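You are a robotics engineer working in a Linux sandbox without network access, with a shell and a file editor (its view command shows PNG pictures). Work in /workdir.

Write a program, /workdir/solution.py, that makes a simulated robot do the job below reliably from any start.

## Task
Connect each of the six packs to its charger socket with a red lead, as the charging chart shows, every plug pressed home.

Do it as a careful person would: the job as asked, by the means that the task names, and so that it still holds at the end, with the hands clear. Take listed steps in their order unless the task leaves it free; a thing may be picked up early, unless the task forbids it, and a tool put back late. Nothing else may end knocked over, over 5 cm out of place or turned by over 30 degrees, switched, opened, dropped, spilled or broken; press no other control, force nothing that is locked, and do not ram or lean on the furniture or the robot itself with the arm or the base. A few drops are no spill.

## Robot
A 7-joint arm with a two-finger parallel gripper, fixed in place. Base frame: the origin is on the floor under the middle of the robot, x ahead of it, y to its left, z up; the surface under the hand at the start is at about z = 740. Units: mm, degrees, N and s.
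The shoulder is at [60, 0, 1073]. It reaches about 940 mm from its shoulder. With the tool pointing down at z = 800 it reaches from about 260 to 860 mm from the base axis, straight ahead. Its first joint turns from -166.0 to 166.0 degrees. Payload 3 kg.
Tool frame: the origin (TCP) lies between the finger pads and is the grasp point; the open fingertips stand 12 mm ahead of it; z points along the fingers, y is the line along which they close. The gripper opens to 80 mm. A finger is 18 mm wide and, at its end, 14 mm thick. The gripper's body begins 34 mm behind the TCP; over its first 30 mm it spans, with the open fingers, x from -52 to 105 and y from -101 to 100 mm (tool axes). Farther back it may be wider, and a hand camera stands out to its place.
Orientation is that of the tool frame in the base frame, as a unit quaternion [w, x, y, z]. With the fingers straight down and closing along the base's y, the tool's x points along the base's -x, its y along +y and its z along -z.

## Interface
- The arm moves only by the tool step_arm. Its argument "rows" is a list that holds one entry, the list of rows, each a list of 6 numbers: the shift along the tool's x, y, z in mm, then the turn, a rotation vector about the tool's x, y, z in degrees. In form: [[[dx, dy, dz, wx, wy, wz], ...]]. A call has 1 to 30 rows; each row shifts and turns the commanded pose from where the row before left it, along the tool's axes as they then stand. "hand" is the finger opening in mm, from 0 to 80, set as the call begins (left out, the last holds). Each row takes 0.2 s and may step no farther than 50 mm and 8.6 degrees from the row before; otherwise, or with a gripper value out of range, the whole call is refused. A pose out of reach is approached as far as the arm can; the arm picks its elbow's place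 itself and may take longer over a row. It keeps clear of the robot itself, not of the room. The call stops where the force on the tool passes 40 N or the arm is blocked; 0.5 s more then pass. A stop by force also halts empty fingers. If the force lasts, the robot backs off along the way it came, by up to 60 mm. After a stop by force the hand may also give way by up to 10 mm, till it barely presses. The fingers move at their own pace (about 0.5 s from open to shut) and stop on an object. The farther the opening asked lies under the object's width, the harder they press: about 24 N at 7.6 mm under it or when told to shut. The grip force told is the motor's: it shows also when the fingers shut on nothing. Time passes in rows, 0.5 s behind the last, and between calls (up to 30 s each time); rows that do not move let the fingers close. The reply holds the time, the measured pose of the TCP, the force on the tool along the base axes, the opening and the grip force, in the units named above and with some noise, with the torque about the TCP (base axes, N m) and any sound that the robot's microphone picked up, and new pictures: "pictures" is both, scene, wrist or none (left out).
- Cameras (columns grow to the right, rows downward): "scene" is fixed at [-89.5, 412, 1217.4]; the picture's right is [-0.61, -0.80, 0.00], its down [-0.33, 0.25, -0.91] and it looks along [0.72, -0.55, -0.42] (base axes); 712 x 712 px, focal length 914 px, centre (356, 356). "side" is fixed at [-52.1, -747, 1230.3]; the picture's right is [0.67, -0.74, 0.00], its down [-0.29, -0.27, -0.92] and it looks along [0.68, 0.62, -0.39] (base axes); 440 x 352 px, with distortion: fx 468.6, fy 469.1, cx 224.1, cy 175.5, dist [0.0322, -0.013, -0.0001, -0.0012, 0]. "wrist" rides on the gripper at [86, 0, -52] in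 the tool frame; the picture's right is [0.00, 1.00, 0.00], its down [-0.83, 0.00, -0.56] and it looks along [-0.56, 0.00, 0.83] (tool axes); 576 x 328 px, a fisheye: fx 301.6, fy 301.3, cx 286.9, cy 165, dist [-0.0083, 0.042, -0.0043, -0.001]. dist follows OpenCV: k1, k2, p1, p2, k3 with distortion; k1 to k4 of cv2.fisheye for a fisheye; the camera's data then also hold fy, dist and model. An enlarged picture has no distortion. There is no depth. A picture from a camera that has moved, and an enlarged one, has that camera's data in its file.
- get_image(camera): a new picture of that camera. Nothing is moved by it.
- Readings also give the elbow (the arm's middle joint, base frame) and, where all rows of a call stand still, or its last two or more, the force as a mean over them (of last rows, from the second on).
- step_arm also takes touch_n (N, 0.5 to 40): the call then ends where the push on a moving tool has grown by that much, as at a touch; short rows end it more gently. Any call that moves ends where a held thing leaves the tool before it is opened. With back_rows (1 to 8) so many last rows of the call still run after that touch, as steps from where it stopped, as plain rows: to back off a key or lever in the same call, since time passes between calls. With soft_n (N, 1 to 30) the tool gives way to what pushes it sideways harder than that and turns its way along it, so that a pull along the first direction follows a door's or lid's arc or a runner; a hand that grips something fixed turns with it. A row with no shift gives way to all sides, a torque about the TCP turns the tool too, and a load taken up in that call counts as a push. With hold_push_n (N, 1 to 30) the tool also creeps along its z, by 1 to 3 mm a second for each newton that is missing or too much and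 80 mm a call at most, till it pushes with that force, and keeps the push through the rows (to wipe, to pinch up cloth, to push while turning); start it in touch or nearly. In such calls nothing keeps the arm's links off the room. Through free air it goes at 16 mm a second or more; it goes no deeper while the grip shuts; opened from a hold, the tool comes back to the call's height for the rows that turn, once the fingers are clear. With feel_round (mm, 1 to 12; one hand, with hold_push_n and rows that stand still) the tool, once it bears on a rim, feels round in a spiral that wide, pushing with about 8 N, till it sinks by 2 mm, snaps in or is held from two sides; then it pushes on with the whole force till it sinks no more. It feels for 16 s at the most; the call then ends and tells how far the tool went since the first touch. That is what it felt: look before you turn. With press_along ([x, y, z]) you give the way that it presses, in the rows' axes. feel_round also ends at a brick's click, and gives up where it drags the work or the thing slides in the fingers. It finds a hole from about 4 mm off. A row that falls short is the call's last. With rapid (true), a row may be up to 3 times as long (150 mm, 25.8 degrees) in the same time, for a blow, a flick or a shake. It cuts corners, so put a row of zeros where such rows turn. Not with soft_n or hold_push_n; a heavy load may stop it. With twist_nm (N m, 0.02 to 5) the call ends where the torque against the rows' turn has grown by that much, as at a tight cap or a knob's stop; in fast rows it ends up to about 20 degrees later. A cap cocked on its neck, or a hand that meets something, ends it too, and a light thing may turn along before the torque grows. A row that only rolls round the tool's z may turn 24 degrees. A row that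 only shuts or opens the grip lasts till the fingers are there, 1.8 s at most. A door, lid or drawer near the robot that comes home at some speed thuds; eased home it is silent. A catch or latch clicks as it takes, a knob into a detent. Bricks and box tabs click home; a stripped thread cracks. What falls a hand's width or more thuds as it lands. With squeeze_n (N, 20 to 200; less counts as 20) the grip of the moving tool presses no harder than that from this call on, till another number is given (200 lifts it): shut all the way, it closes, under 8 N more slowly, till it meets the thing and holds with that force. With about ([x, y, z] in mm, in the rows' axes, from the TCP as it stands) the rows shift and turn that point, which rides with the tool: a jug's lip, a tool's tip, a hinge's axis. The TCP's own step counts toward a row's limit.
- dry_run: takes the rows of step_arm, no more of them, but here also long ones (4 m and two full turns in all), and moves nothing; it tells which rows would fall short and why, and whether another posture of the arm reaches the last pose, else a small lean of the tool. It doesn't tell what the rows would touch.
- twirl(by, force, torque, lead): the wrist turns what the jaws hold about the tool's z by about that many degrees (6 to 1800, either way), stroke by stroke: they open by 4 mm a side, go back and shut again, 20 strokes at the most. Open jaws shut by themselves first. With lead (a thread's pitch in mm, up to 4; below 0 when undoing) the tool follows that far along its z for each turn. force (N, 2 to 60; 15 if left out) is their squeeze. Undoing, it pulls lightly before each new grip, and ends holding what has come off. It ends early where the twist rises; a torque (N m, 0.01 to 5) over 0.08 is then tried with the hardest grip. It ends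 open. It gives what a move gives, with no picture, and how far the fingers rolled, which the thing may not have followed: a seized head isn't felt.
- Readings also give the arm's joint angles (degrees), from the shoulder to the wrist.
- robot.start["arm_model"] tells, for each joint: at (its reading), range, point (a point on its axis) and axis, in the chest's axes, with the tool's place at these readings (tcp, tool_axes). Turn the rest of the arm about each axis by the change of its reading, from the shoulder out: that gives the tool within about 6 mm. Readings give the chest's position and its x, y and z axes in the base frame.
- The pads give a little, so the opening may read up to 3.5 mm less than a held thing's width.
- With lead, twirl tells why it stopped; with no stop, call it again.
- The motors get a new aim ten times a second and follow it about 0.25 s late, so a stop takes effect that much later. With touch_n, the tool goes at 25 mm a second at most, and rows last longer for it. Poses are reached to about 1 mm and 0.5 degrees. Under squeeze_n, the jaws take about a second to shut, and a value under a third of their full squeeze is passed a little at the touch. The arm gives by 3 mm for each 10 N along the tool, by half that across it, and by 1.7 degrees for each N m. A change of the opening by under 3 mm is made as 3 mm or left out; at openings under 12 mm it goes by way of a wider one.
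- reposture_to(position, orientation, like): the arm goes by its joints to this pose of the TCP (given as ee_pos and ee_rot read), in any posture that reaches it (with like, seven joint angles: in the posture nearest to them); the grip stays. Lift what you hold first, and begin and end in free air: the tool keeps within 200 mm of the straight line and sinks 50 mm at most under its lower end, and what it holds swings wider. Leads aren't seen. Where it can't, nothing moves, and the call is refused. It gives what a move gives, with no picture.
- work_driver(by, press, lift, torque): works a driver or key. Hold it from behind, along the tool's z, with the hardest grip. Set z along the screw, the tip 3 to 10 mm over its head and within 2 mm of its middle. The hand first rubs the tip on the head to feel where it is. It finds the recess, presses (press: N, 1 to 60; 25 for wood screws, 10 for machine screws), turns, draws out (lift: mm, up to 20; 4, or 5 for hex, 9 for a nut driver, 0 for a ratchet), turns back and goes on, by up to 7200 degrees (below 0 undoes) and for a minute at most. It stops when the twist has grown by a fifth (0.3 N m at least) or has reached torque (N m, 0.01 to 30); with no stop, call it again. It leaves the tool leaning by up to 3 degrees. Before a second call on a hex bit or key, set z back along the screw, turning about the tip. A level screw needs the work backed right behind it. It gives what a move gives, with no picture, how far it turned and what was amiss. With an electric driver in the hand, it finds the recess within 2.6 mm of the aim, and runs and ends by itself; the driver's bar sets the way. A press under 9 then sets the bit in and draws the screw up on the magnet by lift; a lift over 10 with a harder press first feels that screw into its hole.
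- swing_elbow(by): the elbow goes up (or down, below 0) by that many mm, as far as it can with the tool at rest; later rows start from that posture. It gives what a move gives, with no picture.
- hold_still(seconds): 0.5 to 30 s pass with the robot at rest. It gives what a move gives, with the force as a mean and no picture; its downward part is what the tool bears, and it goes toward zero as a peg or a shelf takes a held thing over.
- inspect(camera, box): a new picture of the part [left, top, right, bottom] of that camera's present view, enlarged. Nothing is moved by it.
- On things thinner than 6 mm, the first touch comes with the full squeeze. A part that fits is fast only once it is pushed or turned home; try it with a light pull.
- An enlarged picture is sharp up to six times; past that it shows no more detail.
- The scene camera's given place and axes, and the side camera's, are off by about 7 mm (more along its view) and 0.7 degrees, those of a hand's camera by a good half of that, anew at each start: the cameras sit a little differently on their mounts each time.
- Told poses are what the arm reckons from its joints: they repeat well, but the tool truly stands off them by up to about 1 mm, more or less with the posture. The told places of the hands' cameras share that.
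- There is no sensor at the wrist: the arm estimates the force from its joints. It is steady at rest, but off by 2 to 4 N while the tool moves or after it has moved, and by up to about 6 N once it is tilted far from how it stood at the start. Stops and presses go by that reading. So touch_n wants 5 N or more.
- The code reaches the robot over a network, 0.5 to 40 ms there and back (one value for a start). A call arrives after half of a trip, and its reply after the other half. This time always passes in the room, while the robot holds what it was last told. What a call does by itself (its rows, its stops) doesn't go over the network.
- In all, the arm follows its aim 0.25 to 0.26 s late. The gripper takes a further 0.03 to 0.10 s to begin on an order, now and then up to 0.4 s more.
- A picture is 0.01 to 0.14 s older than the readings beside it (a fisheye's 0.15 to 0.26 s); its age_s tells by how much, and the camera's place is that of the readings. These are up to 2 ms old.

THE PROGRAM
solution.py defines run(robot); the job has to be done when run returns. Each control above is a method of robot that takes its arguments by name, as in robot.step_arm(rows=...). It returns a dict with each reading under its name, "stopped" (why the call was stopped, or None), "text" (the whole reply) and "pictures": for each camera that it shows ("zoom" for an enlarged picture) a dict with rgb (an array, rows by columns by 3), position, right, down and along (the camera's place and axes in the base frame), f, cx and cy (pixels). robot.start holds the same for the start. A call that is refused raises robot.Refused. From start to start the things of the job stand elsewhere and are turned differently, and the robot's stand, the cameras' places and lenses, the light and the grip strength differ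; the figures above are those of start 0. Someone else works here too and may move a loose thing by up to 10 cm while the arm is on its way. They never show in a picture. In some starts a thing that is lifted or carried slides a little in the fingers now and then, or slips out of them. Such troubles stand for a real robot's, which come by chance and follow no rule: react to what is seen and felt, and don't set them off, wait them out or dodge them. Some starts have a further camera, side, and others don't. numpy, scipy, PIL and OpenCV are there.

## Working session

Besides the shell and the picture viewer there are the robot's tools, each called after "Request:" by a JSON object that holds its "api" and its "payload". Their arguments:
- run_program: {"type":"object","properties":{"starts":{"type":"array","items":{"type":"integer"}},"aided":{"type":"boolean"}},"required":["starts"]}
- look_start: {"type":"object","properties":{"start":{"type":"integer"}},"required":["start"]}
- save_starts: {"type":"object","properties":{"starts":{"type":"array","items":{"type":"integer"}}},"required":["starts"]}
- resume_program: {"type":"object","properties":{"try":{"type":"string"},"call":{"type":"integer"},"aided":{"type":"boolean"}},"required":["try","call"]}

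Start 0 reads:
time_s: 0.0
ee_pos: [402.2, 61.7, 1008.5]
ee_rot: [0.0, 0.0, 1.0, 0.0]
force: [0.0, 0.0, 0.0]
moment: [0.0, 0.0, 0.0]
grip_width: 80.0
gripper_force: 0.2
joint angles: [8.6, -31.4, 1.6, 159.2, 1.1, 52.2, 9.4]
elbow: [-32.9, -12.0, 1386.1]
chest position: [-0.2, 0.0, 1072.8]
chest axes: [[1.0, 0.0, 0.0], [0.0, 1.0, 0.0], [0.0, 0.0, 1.0]]
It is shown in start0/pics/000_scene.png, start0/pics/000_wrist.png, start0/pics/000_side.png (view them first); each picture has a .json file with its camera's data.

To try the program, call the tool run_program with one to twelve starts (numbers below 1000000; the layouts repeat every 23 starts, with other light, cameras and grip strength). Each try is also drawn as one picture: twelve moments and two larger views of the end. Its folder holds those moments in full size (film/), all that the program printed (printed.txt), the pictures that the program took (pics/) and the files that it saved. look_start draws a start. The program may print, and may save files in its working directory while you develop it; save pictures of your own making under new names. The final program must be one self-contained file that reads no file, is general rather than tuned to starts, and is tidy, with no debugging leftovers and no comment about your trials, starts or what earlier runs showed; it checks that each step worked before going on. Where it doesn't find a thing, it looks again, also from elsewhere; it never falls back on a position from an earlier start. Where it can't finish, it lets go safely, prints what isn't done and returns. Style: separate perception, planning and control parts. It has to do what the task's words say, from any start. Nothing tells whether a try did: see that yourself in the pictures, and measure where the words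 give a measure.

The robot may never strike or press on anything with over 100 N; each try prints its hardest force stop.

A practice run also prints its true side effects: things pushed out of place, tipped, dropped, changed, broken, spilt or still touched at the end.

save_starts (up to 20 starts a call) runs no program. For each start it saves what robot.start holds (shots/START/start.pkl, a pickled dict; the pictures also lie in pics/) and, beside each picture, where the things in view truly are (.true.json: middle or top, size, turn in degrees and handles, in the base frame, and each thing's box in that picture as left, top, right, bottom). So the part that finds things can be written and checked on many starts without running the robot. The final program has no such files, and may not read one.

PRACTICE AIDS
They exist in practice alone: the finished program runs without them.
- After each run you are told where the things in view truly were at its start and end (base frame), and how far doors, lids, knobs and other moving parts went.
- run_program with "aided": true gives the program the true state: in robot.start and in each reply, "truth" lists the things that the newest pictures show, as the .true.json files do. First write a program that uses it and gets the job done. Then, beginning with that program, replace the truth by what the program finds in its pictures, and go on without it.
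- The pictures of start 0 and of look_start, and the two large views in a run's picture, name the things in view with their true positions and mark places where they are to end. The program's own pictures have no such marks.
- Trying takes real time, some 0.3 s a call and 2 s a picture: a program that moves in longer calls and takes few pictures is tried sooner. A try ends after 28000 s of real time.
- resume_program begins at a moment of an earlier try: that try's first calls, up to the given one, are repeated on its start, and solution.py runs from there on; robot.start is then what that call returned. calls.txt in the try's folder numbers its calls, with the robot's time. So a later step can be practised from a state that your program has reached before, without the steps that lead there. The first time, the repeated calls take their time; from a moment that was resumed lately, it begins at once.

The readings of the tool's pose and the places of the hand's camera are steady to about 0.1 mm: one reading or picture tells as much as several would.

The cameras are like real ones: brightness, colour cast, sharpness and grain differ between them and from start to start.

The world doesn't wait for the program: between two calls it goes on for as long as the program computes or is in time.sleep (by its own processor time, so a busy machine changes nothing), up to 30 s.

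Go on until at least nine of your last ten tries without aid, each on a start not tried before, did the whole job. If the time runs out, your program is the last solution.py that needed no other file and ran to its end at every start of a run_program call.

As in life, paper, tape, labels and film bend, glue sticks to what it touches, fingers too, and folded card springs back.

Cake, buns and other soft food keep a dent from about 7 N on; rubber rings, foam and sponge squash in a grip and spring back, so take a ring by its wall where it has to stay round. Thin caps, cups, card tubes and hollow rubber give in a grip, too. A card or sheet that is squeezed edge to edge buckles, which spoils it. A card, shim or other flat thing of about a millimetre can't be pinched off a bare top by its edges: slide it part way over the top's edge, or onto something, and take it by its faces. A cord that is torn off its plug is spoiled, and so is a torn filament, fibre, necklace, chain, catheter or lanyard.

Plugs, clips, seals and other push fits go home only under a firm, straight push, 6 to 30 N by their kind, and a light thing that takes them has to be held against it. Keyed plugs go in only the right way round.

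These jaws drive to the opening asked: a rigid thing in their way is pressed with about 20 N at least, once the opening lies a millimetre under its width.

```bash
cd /workdir; ls -laR . | head -60; for f in start0/pics/*.json; do echo $f; cat $f; echo; done; nproc; free -g; python3 -V; pip list 2>/dev/null
```

```text
.:
total 16
drwxr-xr-x  4 agent agent 4096 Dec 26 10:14 .
drwxr-xr-x 22 root  root  4096 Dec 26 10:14 ..
drwxr-xr-x  2 agent agent 4096 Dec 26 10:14 pics
drwxr-xr-x  3 agent agent 4096 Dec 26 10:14 start0

./pics:
total 8
drwxr-xr-x 2 agent agent 4096 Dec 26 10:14 .
drwxr-xr-x 4 agent agent 4096 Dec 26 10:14 ..

./start0:
total 12
drwxr-xr-x 3 agent agent 4096 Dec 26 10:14 .
drwxr-xr-x 4 agent agent 4096 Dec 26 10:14 ..
drwxr-xr-x 2 agent agent 4096 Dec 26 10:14 pics

./start0/pics:
total 1228
drwxr-xr-x 2 agent agent   4096 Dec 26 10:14 .
drwxr-xr-x 3 agent agent   4096 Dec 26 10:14 ..
-rw-r--r-- 1 agent agent    197 Jan  1  1970 000_scene.json
-rw-r--r-- 1 agent agent 703137 Jan  1  1970 000_scene.png
-rw-r--r-- 1 agent agent    275 Jan  1  1970 000_side.json
-rw-r--r-- 1 agent agent 239962 Jan  1  1970 000_side.png
-rw-r--r-- 1 agent agent    269 Jan  1  1970 000_wrist.json
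-rw-r--r-- 1 agent agent 288552 Jan  1  1970 000_wrist.png
start0/pics/000_scene.json
{"position": [-89.5, 412.0, 1217.4], "right": [-0.6051, -0.7962, 0.0], "down": [-0.3305, 0.2512, -0.9097], "along": [0.7243, -0.5505, -0.4152], "f": 914.0, "cx": 356.0, "cy": 356.0, "age_s": 0.046}
start0/pics/000_side.json
{"position": [-52.1, -747.0, 1230.3], "right": [0.6748, -0.738, 0.0], "down": [-0.2909, -0.2659, -0.9191], "along": [0.6783, 0.6202, -0.3941], "f": 468.6, "cx": 224.1, "cy": 175.5, "fy": 469.1, "dist": [0.0322, -0.013, -0.0001, -0.0012, 0], "model": "radial", "age_s": 0.092}
start0/pics/000_wrist.json
{"position": [316.2, 61.4, 1061.3], "right": [0.0011, 1.0, 0.0005], "down": [0.8272, -0.0013, 0.5621], "along": [0.5621, -0.0002, -0.8272], "f": 301.6, "cx": 286.9, "cy": 165.0, "fy": 301.3, "dist": [-0.0083, 0.042, -0.0043, -0.001], "model": "fisheye", "age_s": 0.198}
2
               total        used        free      shared  buff/cache   available
Mem:               3           0           3           0           0           3
Swap:              0           0           0
Python 3.13.15
```

View /workdir/start0/pics/000_scene.png

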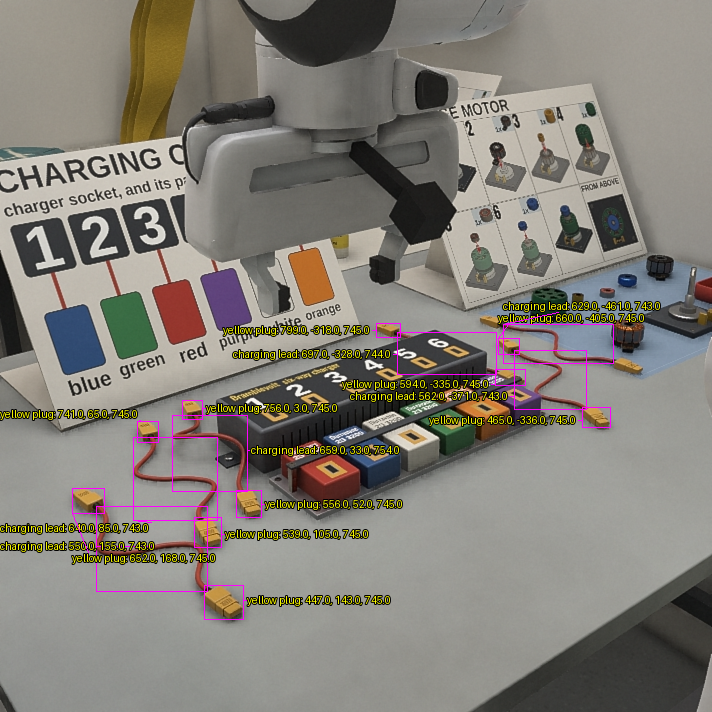

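View /workdir/start0/pics/000_wrist.png

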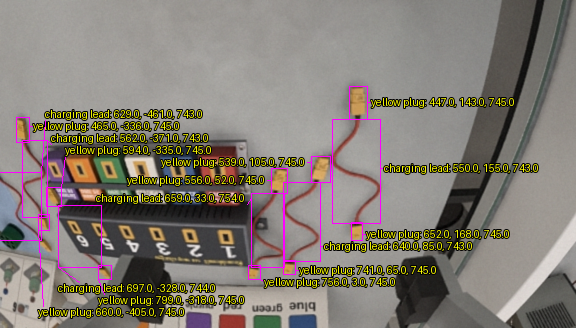

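View /workdir/start0/pics/000_side.png

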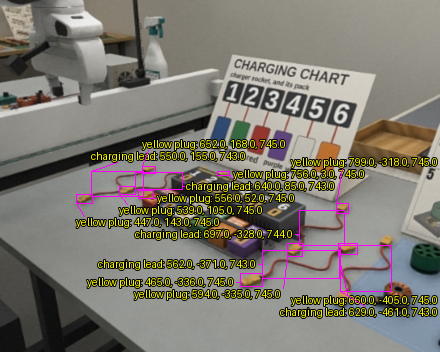

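Request:
{"api": "save_starts", "payload": {"starts": [0,1,2,3,4,5,6,7,8,9,10,11]}}

```text
shots/0: start.pkl, pics/000_scene.true.json, pics/000_wrist.true.json, pics/000_side.true.json
shots/1: start.pkl, pics/000_scene.true.json, pics/000_wrist.true.json, pics/000_side.true.json
shots/2: start.pkl, pics/000_scene.true.json, pics/000_wrist.true.json, pics/000_side.true.json
shots/3: start.pkl, pics/000_scene.true.json, pics/000_wrist.true.json, pics/000_side.true.json
shots/4: start.pkl, pics/000_scene.true.json, pics/000_wrist.true.json, pics/000_side.true.json
shots/5: start.pkl, pics/000_scene.true.json, pics/000_wrist.true.json, pics/000_side.true.json
shots/6: start.pkl, pics/000_scene.true.json, pics/000_wrist.true.json, pics/000_side.true.json
shots/7: start.pkl, pics/000_scene.true.json, pics/000_wrist.true.json, pics/000_side.true.json
shots/8: start.pkl, pics/000_scene.true.json, pics/000_wrist.true.json, pics/000_side.true.json
shots/9: start.pkl, pics/000_scene.true.json, pics/000_wrist.true.json, pics/000_side.true.json
shots/10: start.pkl, pics/000_scene.true.json, pics/000_wrist.true.json, pics/000_side.true.json
shots/11: start.pkl, pics/000_scene.true.json, pics/000_wrist.true.json, pics/000_side.true.json
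```

```bash
cd /workdir; ls -R shots/0; python3 -c "
import pickle,json
s=pickle.load(open('shots/0/start.pkl','rb'))
for k,v in s.items():
    if k=='pictures':
        for c,p in v.items(): print(c,{a:(b if a!='rgb' else b.shape) for a,b in p.items()})
    else: print(k,v)
"; cat shots/0/pics/000_scene.true.json; python3 -c "
import cv2,scipy,numpy;print(cv2.__version__,scipy.__version__,numpy.__version__)"; python3 -c "import matplotlib"; python3 -c "import torch"; python3 -c "import sklearn"; python3 -c "import skimage"
```

```text
shots/0:
pics
start.pkl

shots/0/pics:
000_scene.json
000_scene.png
000_scene.true.json
000_side.json
000_side.png
000_side.true.json
000_wrist.json
000_wrist.png
000_wrist.true.json
stopped None
text time_s: 0.0
ee_pos: [402.2, 61.7, 1008.5]
ee_rot: [0.0, 0.0, 1.0, 0.0]
force: [0.0, 0.0, 0.0]
moment: [0.0, 0.0, 0.0]
grip_width: 80.0
gripper_force: 0.2
joint angles: [8.6, -31.4, 1.6, 159.2, 1.1, 52.2, 9.4]
elbow: [-32.9, -12.0, 1386.1]
chest position: [-0.2, 0.0, 1072.8]
chest axes: [[1.0, 0.0, 0.0], [0.0, 1.0, 0.0], [0.0, 0.0, 1.0]]
time_s 0.0
ee_pos [402.2, 61.7, 1008.5]
ee_rot [0.0, 0.0, 1.0, 0.0]
force [0.0, 0.0, 0.0]
moment [0.0, 0.0, 0.0]
grip_width 80.0
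gripper_force 0.2
joint angles [8.6, -31.4, 1.6, 159.2, 1.1, 52.2, 9.4]
elbow [-32.9, -12.0, 1386.1]
chest position [-0.2, 0.0, 1072.8]
chest axes [[1.0, 0.0, 0.0], [0.0, 1.0, 0.0], [0.0, 0.0, 1.0]]
scene {'position': array([ -89.5,  412. , 1217.4]), 'right': array([-0.6051, -0.7962,  0.    ]), 'down': array([-0.3305,  0.2512, -0.9097]), 'along': array([ 0.7243, -0.5505, -0.4152]), 'f': 914.0, 'cx': 356.0, 'cy': 356.0, 'age_s': 0.046, 'rgb': (712, 712, 3)}
wrist {'position': array([ 316.2,   61.4, 1061.3]), 'right': array([1.1e-03, 1.0e+00, 5.0e-04]), 'down': array([ 0.8272, -0.0013,  0.5621]), 'along': array([ 5.621e-01, -2.000e-04, -8.272e-01]), 'f': 301.6, 'cx': 286.9, 'cy': 165.0, 'fy': 301.3, 'dist': array([-0.0083,  0.042 , -0.0043, -0.001 ]), 'model': 'fisheye', 'age_s': 0.198, 'rgb': (328, 576, 3)}
side {'position': array([ -52.1, -747. , 1230.3]), 'right': array([ 0.6748, -0.738 ,  0.    ]), 'down': array([-0.2909, -0.2659, -0.9191]), 'along': array([ 0.6783,  0.6202, -0.3941]), 'f': 468.6, 'cx': 224.1, 'cy': 175.5, 'fy': 469.1, 'dist': array([ 0.0322, -0.013 , -0.0001, -0.0012,  0.    ]), 'model': 'radial', 'age_s': 0.092, 'rgb': (352, 440, 3)}
arm_model {'at': [8.65, -31.36, 1.61, 159.15, 1.09, 52.25, 9.36], 'range': [[-164.0, 164.0], [-99.0, 99.0], [-164.0, 164.0], [6.0, 174.0], [-164.0, 164.0], [-33.0, 179.0], [-209.0, 119.0]], 'point': [[60.0, 0.0, 0.0], [60.0, 0.0, 0.0], [-102.6, -24.7, 269.8], [-33.3, -11.8, 312.7], [315.7, 47.3, 142.6], [315.7, 47.3, 142.6], [402.4, 61.7, 35.5]], 'axis': [[0.0, 0.0, 1.0], [-0.1504, 0.9886, 0.0], [-0.5146, -0.0783, 0.8539], [-0.1741, 0.9846, -0.0147], [0.7797, 0.1287, -0.6128], [-0.1626, 0.9867, 0.0004], [-0.0008, 0.0003, -1.0]], 'slides': [False, False, False, False, False, False, False], 'tcp': [402.3, 61.7, -64.5], 'tool_axes':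 [[-1.0, 0.0001, 0.0008], [0.0001, 1.0, 0.0003], [-0.0008, 0.0003, -1.0]]}
{"time_s": 0.0, "things": [{"name": "charging lead", "centre": [659.0, 33.0, 754.0], "corners": [[739.0, 8.0, 745.0], [699.0, 53.0, 753.0], [573.0, 48.0, 745.0], [573.0, 48.0, 745.0]], "top_z": 767.0, "box": [172, 415, 247, 491]}, {"name": "yellow plug", "centre": [756.0, 3.0, 745.0], "size": [17.0, 10.0, 38.0], "yaw": -104.0, "tilt": 90, "foot_top_z": [740.0, 750.0], "box": [182, 400, 202, 419]}, {"name": "yellow plug", "centre": [556.0, 52.0, 745.0], "size": [17.0, 10.0, 38.0], "yaw": -104.0, "tilt": 90, "foot_top_z": [740.0, 750.0], "box": [236, 490, 261, 517]}, {"name": "charging lead", "centre": [640.0, 85.0, 743.0], "corners": [[556.0, 101.0, 745.0], [723.0, 68.0, 745.0], [681.0, 106.0, 742.0], [556.0, 101.0, 745.0]], "top_z": 745.0, "box": [133, 437, 217, 520]}, {"name": "yellow plug", "centre": [741.0, 65.0, 745.0], "size": [17.0, 10.0, 38.0], "yaw": -101.0, "tilt": 90, "foot_top_z": [740.0, 750.0], "box": [137, 421, 158, 442]}, {"name": "yellow plug", "centre": [539.0, 105.0, 745.0], "size": [17.0, 10.0, 38.0], "yaw": -101.0, "tilt": 90, "foot_top_z": [740.0, 750.0], "box": [194, 517, 221, 547]}, {"name": "charging lead", "centre": [550.0, 155.0, 743.0], "corners": [[465.0, 145.0, 745.0], [634.0, 166.0, 745.0], [634.0, 166.0, 745.0], [465.0, 145.0, 745.0]], "top_z": 745.0, "box": [96, 506, 207, 591]}, {"name": "yellow plug", "centre": [652.0, 168.0, 745.0], "size": [17.0, 10.0, 38.0], "yaw": -83.0, "tilt": 90, "foot_top_z": [740.0, 750.0], "box": [72, 488, 104, 513]}, {"name": "yellow plug", "centre": [447.0, 143.0, 745.0], "size": [17.0, 10.0, 38.0], "yaw": -83.0, "tilt": 90, "foot_top_z": [740.0, 750.0], "box": [204, 585, 243, 619]}, {"name": "charging lead", "centre": [697.0, -328.0, 744.0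], "corners": [[736.0, -353.0, 742.0], [781.0, -320.0, 745.0], [612.0, -334.0, 745.0], [612.0, -334.0, 745.0]], "top_z": 746.0, "box": [397, 332, 496, 374]}, {"name": "yellow plug", "centre": [799.0, -318.0, 745.0], "size": [17.0, 10.0, 38.0], "yaw": -85.0, "tilt": 90, "foot_top_z": [740.0, 750.0], "box": [376, 323, 400, 337]}, {"name": "yellow plug", "centre": [594.0, -335.0, 745.0], "size": [17.0, 10.0, 38.0], "yaw": -85.0, "tilt": 90, "foot_top_z": [740.0, 750.0], "box": [495, 369, 525, 385]}, {"name": "charging lead", "centre": [562.0, -371.0, 743.0], "corners": [[643.0, -399.0, 745.0], [643.0, -399.0, 745.0], [482.0, -342.0, 745.0], [482.0, -342.0, 745.0]], "top_z": 745.0, "box": [514, 350, 586, 409]}, {"name": "yellow plug", "centre": [660.0, -405.0, 745.0], "size": [17.0, 10.0, 38.0], "yaw": -109.0, "tilt": 90, "foot_top_z": [740.0, 750.0], "box": [498, 338, 519, 354]}, {"name": "yellow plug", "centre": [465.0, -336.0, 745.0], "size": [17.0, 10.0, 38.0], "yaw": -109.0, "tilt": 90, "foot_top_z": [740.0, 750.0], "box": [582, 407, 610, 427]}, {"name": "charging lead", "centre": [629.0, -461.0, 743.0], "corners": [[669.0, -485.0, 742.0], [714.0, -451.0, 745.0], [590.0, -436.0, 742.0], [545.0, -470.0, 745.0]], "top_z": 745.0, "box": [503, 324, 613, 363]}]}4.12.0 1.16.1 2.3.5Traceback (most recent call last):
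  File "<string>", line 1, in <module>
    import matplotlib
ModuleNotFoundError: No module named 'matplotlib'
Traceback (most recent call last):
  File "<string>", line 1, in <module>
    import torch
ModuleNotFoundError: No module named 'torch'
Traceback (most recent call last):
  File "<string>", line 1, in <module>
    import sklearn
ModuleNotFoundError: No module named 'sklearn'
Traceback (most recent call last):
  File "<string>", line 1, in <module>
    import skimage
ModuleNotFoundError: No module named 'skimage'
```

Request:
{"api": "save_starts", "payload": {"starts": [12,13,14,15,16,17,18,19,20,21,22]}}

```text
shots/12: start.pkl, pics/000_scene.true.json, pics/000_wrist.true.json, pics/000_side.true.json
shots/13: start.pkl, pics/000_scene.true.json, pics/000_wrist.true.json, pics/000_side.true.json
shots/14: start.pkl, pics/000_scene.true.json, pics/000_wrist.true.json, pics/000_side.true.json
shots/15: start.pkl, pics/000_scene.true.json, pics/000_wrist.true.json, pics/000_side.true.json
shots/16: start.pkl, pics/000_scene.true.json, pics/000_wrist.true.json, pics/000_side.true.json
shots/17: start.pkl, pics/000_scene.true.json, pics/000_wrist.true.json, pics/000_side.true.json
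shots/18: start.pkl, pics/000_scene.true.json, pics/000_wrist.true.json, pics/000_side.true.json
shots/19: start.pkl, pics/000_scene.true.json, pics/000_wrist.true.json, pics/000_side.true.json
shots/20: start.pkl, pics/000_scene.true.json, pics/000_wrist.true.json, pics/000_side.true.json
shots/21: start.pkl, pics/000_scene.true.json, pics/000_wrist.true.json, pics/000_side.true.json
shots/22: start.pkl, pics/000_scene.true.json, pics/000_wrist.true.json, pics/000_side.true.json
```

```bash
cd /workdir; mkdir -p v; python3 -c "
import cv2,numpy as np,pickle,os
def load(i,c):
    s=pickle.load(open(f'shots/{i}/start.pkl','rb'))
    return s['pictures'].get(c)
for g,ids in enumerate([range(0,6),range(6,12),range(12,18),range(18,23)]):
    ims=[]
    for i in ids:
        im=load(i,'scene')['rgb'][:,:,::-1].copy()
        im=cv2.resize(im,(660,660))
        cv2.putText(im,str(i),(5,30),0,1,(0,0,255),2)
        ims.append(im)
    while len(ims)<6: ims.append(ims[0]*0)
    cv2.imwrite(f'v/scene{g}.png',np.vstack([np.hstack(ims[:3]),np.hstack(ims[3:])]))
for i in range(23):
    s=pickle.load(open(f'shots/{i}/start.pkl','rb'))
    print(i,s['ee_pos'],s['ee_rot'],s['chest position'],[(c,p['rgb'].shape,p['f'],p['position'].round().tolist()) for c,p in s['pictures'].items()])
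"
```

```text
0 [402.2, 61.7, 1008.5] [0.0, 0.0, 1.0, 0.0] [-0.2, 0.0, 1072.8] [('scene', (712, 712, 3), 914.0, [-90.0, 412.0, 1217.0]), ('wrist', (328, 576, 3), 301.6, [316.0, 61.0, 1061.0]), ('side', (352, 440, 3), 468.6, [-52.0, -747.0, 1230.0])]
1 [220.0, -329.4, 1059.2] [0.0, 0.0, 1.0, 0.0] [0.0, 0.0, 1073.1] [('scene', (712, 712, 3), 827.7, [140.0, 554.0, 1179.0]), ('wrist', (328, 576, 3), 301.6, [134.0, -330.0, 1111.0]), ('side', (352, 440, 3), 392.7, [1036.0, 454.0, 1179.0])]
2 [433.8, 180.7, 1001.1] [0.0, 0.0, 1.0, 0.0] [-0.0, 0.0, 1072.9] [('scene', (712, 712, 3), 762.8, [1226.0, 45.0, 1458.0]), ('wrist', (328, 576, 3), 301.6, [347.0, 181.0, 1054.0]), ('side', (352, 440, 3), 468.6, [92.0, 633.0, 1212.0])]
3 [434.0, 216.9, 1012.8] [0.0, 0.0, 1.0, 0.0] [0.1, 0.1, 1072.9] [('scene', (712, 712, 3), 911.2, [221.0, 756.0, 1140.0]), ('wrist', (328, 576, 3), 301.6, [347.0, 217.0, 1065.0]), ('side', (352, 440, 3), 411.4, [38.0, -646.0, 1163.0])]
4 [530.5, -60.4, 1085.8] [0.0, 0.0, 1.0, 0.0] [0.2, -0.0, 1073.1] [('scene', (712, 712, 3), 794.1, [166.0, 482.0, 1363.0]), ('wrist', (328, 576, 3), 301.6, [444.0, -60.0, 1138.0]), ('side', (352, 440, 3), 402.2, [1111.0, 539.0, 1182.0])]
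5 [374.7, 308.3, 1070.4] [0.0, 0.0, 1.0, 0.0] [0.1, -0.0, 1073.0] [('scene', (712, 712, 3), 721.4, [167.0, -550.0, 1613.0]), ('wrist', (328, 576, 3), 301.6, [288.0, 308.0, 1123.0]), ('side', (352, 440, 3), 439.5, [90.0, 737.0, 1166.0])]
6 [441.2, -242.9, 1025.4] [0.0, 0.001, 1.0, 0.0] [-0.0, -0.1, 1073.1] [('scene', (712, 712, 3), 867.3, [49.0, 709.0, 1100.0]), ('wrist', (328, 576, 3), 301.6, [355.0, -243.0, 1078.0]), ('side', (352, 440, 3), 468.6, [696.0, 868.0, 1203.0])]
7 [384.9, 295.7, 1061.1] [0.0, 0.001, 1.0, 0.0] [0.1, 0.0, 1072.9] [('scene', (712, 712, 3), 696.0, [210.0, -593.0, 1400.0]), ('wrist', (328, 576, 3), 301.6, [301.0, 296.0, 1111.0]), ('side', (352, 440, 3), 426.6, [171.0, 686.0, 1248.0])]
8 [509.7, -42.5, 1087.8] [-0.001, 0.0, 1.0, 0.0] [0.0, -0.0, 1073.0] [('scene', (712, 712, 3), 978.1, [-164.0, 453.0, 1206.0]), ('wrist', (328, 576, 3), 301.6, [423.0, -42.0, 1140.0]), ('side', (352, 440, 3), 416.0, [1112.0, -655.0, 1206.0])]
9 [399.6, 141.9, 1023.1] [0.0, 0.001, 1.0, 0.0] [0.1, -0.2, 1073.0] [('scene', (712, 712, 3), 928.0, [330.0, 517.0, 1440.0]), ('wrist', (328, 576, 3), 301.6, [313.0, 142.0, 1076.0]), ('side', (352, 440, 3), 396.6, [77.0, -611.0, 1243.0])]
10 [108.2, 524.8, 1044.1] [0.0, -0.001, 1.0, 0.001] [0.0, -0.0, 1073.1] [('scene', (712, 712, 3), 659.2, [525.0, -293.0, 1490.0]), ('wrist', (328, 576, 3), 301.6, [22.0, 525.0, 1096.0]), ('side', (352, 440, 3), 468.6, [-354.0, 410.0, 1188.0])]
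11 [380.3, 410.5, 1008.2] [0.0, -0.001, 1.0, 0.0] [0.0, -0.2, 1073.1] [('scene', (712, 712, 3), 939.5, [387.0, 838.0, 1244.0]), ('wrist', (328, 576, 3), 301.6, [294.0, 411.0, 1061.0]), ('side', (352, 440, 3), 388.6, [241.0, -609.0, 1356.0])]
12 [484.5, -28.3, 1015.5] [0.0, 0.0, 1.0, 0.0] [0.1, -0.1, 1072.9] [('scene', (712, 712, 3), 854.3, [285.0, 588.0, 1280.0]), ('wrist', (328, 576, 3), 301.6, [398.0, -29.0, 1068.0]), ('side', (352, 440, 3), 386.9, [-73.0, -733.0, 1164.0])]
13 [367.9, 141.9, 1028.8] [0.003, -0.003, 1.0, -0.001] [0.1, 0.0, 1073.1] [('scene', (712, 712, 3), 807.2, [-247.0, 723.0, 1409.0]), ('wrist', (328, 576, 3), 301.6, [281.0, 142.0, 1081.0]), ('side', (352, 440, 3), 357.8, [260.0, 1198.0, 1266.0])]
14 [428.1, 68.3, 1015.0] [-0.001, 0.002, 1.0, 0.0] [-0.1, -0.0, 1073.0] [('scene', (712, 712, 3), 819.4, [211.0, 559.0, 1260.0]), ('wrist', (328, 576, 3), 301.6, [342.0, 69.0, 1068.0]), ('side', (352, 440, 3), 417.2, [23.0, -793.0, 1260.0])]
15 [371.0, -313.3, 1069.4] [0.0, -0.002, 1.0, -0.002] [-0.0, -0.1, 1073.0] [('scene', (712, 712, 3), 798.8, [131.0, 591.0, 1374.0]), ('wrist', (328, 576, 3), 301.6, [285.0, -314.0, 1122.0]), ('side', (352, 440, 3), 415.9, [1192.0, -428.0, 1276.0])]
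16 [-11.2, 398.0, 1012.2] [0.0, 0.002, 1.0, -0.001] [-0.1, -0.0, 1073.0] [('scene', (712, 712, 3), 669.0, [-145.0, 555.0, 1651.0]), ('wrist', (328, 576, 3), 301.6, [-98.0, 398.0, 1065.0]), ('side', (352, 440, 3), 448.8, [-468.0, 707.0, 1115.0])]
17 [420.7, -242.2, 1091.1] [0.0, 0.0, 1.0, 0.001] [0.1, 0.0, 1072.9] [('scene', (712, 712, 3), 858.6, [385.0, 543.0, 1502.0]), ('wrist', (328, 576, 3), 301.6, [334.0, -242.0, 1143.0]), ('side', (352, 440, 3), 468.6, [-150.0, 858.0, 1223.0])]
18 [380.1, -242.5, 1053.7] [0.0, 0.0, 1.0, 0.0] [0.1, -0.2, 1072.9] [('scene', (712, 712, 3), 978.1, [61.0, 825.0, 1733.0]), ('wrist', (328, 576, 3), 301.6, [294.0, -243.0, 1106.0]), ('side', (352, 440, 3), 468.6, [76.0, 764.0, 1072.0])]
19 [464.2, -141.1, 1000.1] [0.0, 0.0, 1.0, 0.0] [0.0, -0.0, 1073.1] [('scene', (712, 712, 3), 881.4, [243.0, 363.0, 1554.0]), ('wrist', (328, 576, 3), 301.6, [378.0, -141.0, 1053.0]), ('side', (352, 440, 3), 419.0, [15.0, -752.0, 1241.0])]
20 [364.5, 354.5, 1072.5] [0.0, 0.0, 1.0, 0.0] [-0.0, -0.0, 1072.8] [('scene', (712, 712, 3), 748.2, [273.0, -534.0, 1547.0]), ('wrist', (328, 576, 3), 301.6, [278.0, 355.0, 1125.0]), ('side', (352, 440, 3), 439.8, [34.0, 692.0, 1191.0])]
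21 [346.0, -202.2, 1099.4] [0.0, 0.0, 1.0, 0.0] [-0.0, 0.1, 1073.1] [('scene', (712, 712, 3), 889.0, [-84.0, 504.0, 1158.0]), ('wrist', (328, 576, 3), 301.6, [260.0, -202.0, 1152.0]), ('side', (352, 440, 3), 399.3, [1049.0, -713.0, 1158.0])]
22 [444.4, -194.9, 1035.0] [-0.001, -0.001, 1.0, 0.0] [-0.2, 0.1, 1073.1] [('scene', (712, 712, 3), 850.7, [359.0, 449.0, 1503.0]), ('wrist', (328, 576, 3), 301.6, [358.0, -195.0, 1088.0]), ('side', (352, 440, 3), 404.3, [7.0, -754.0, 1221.0])]
```

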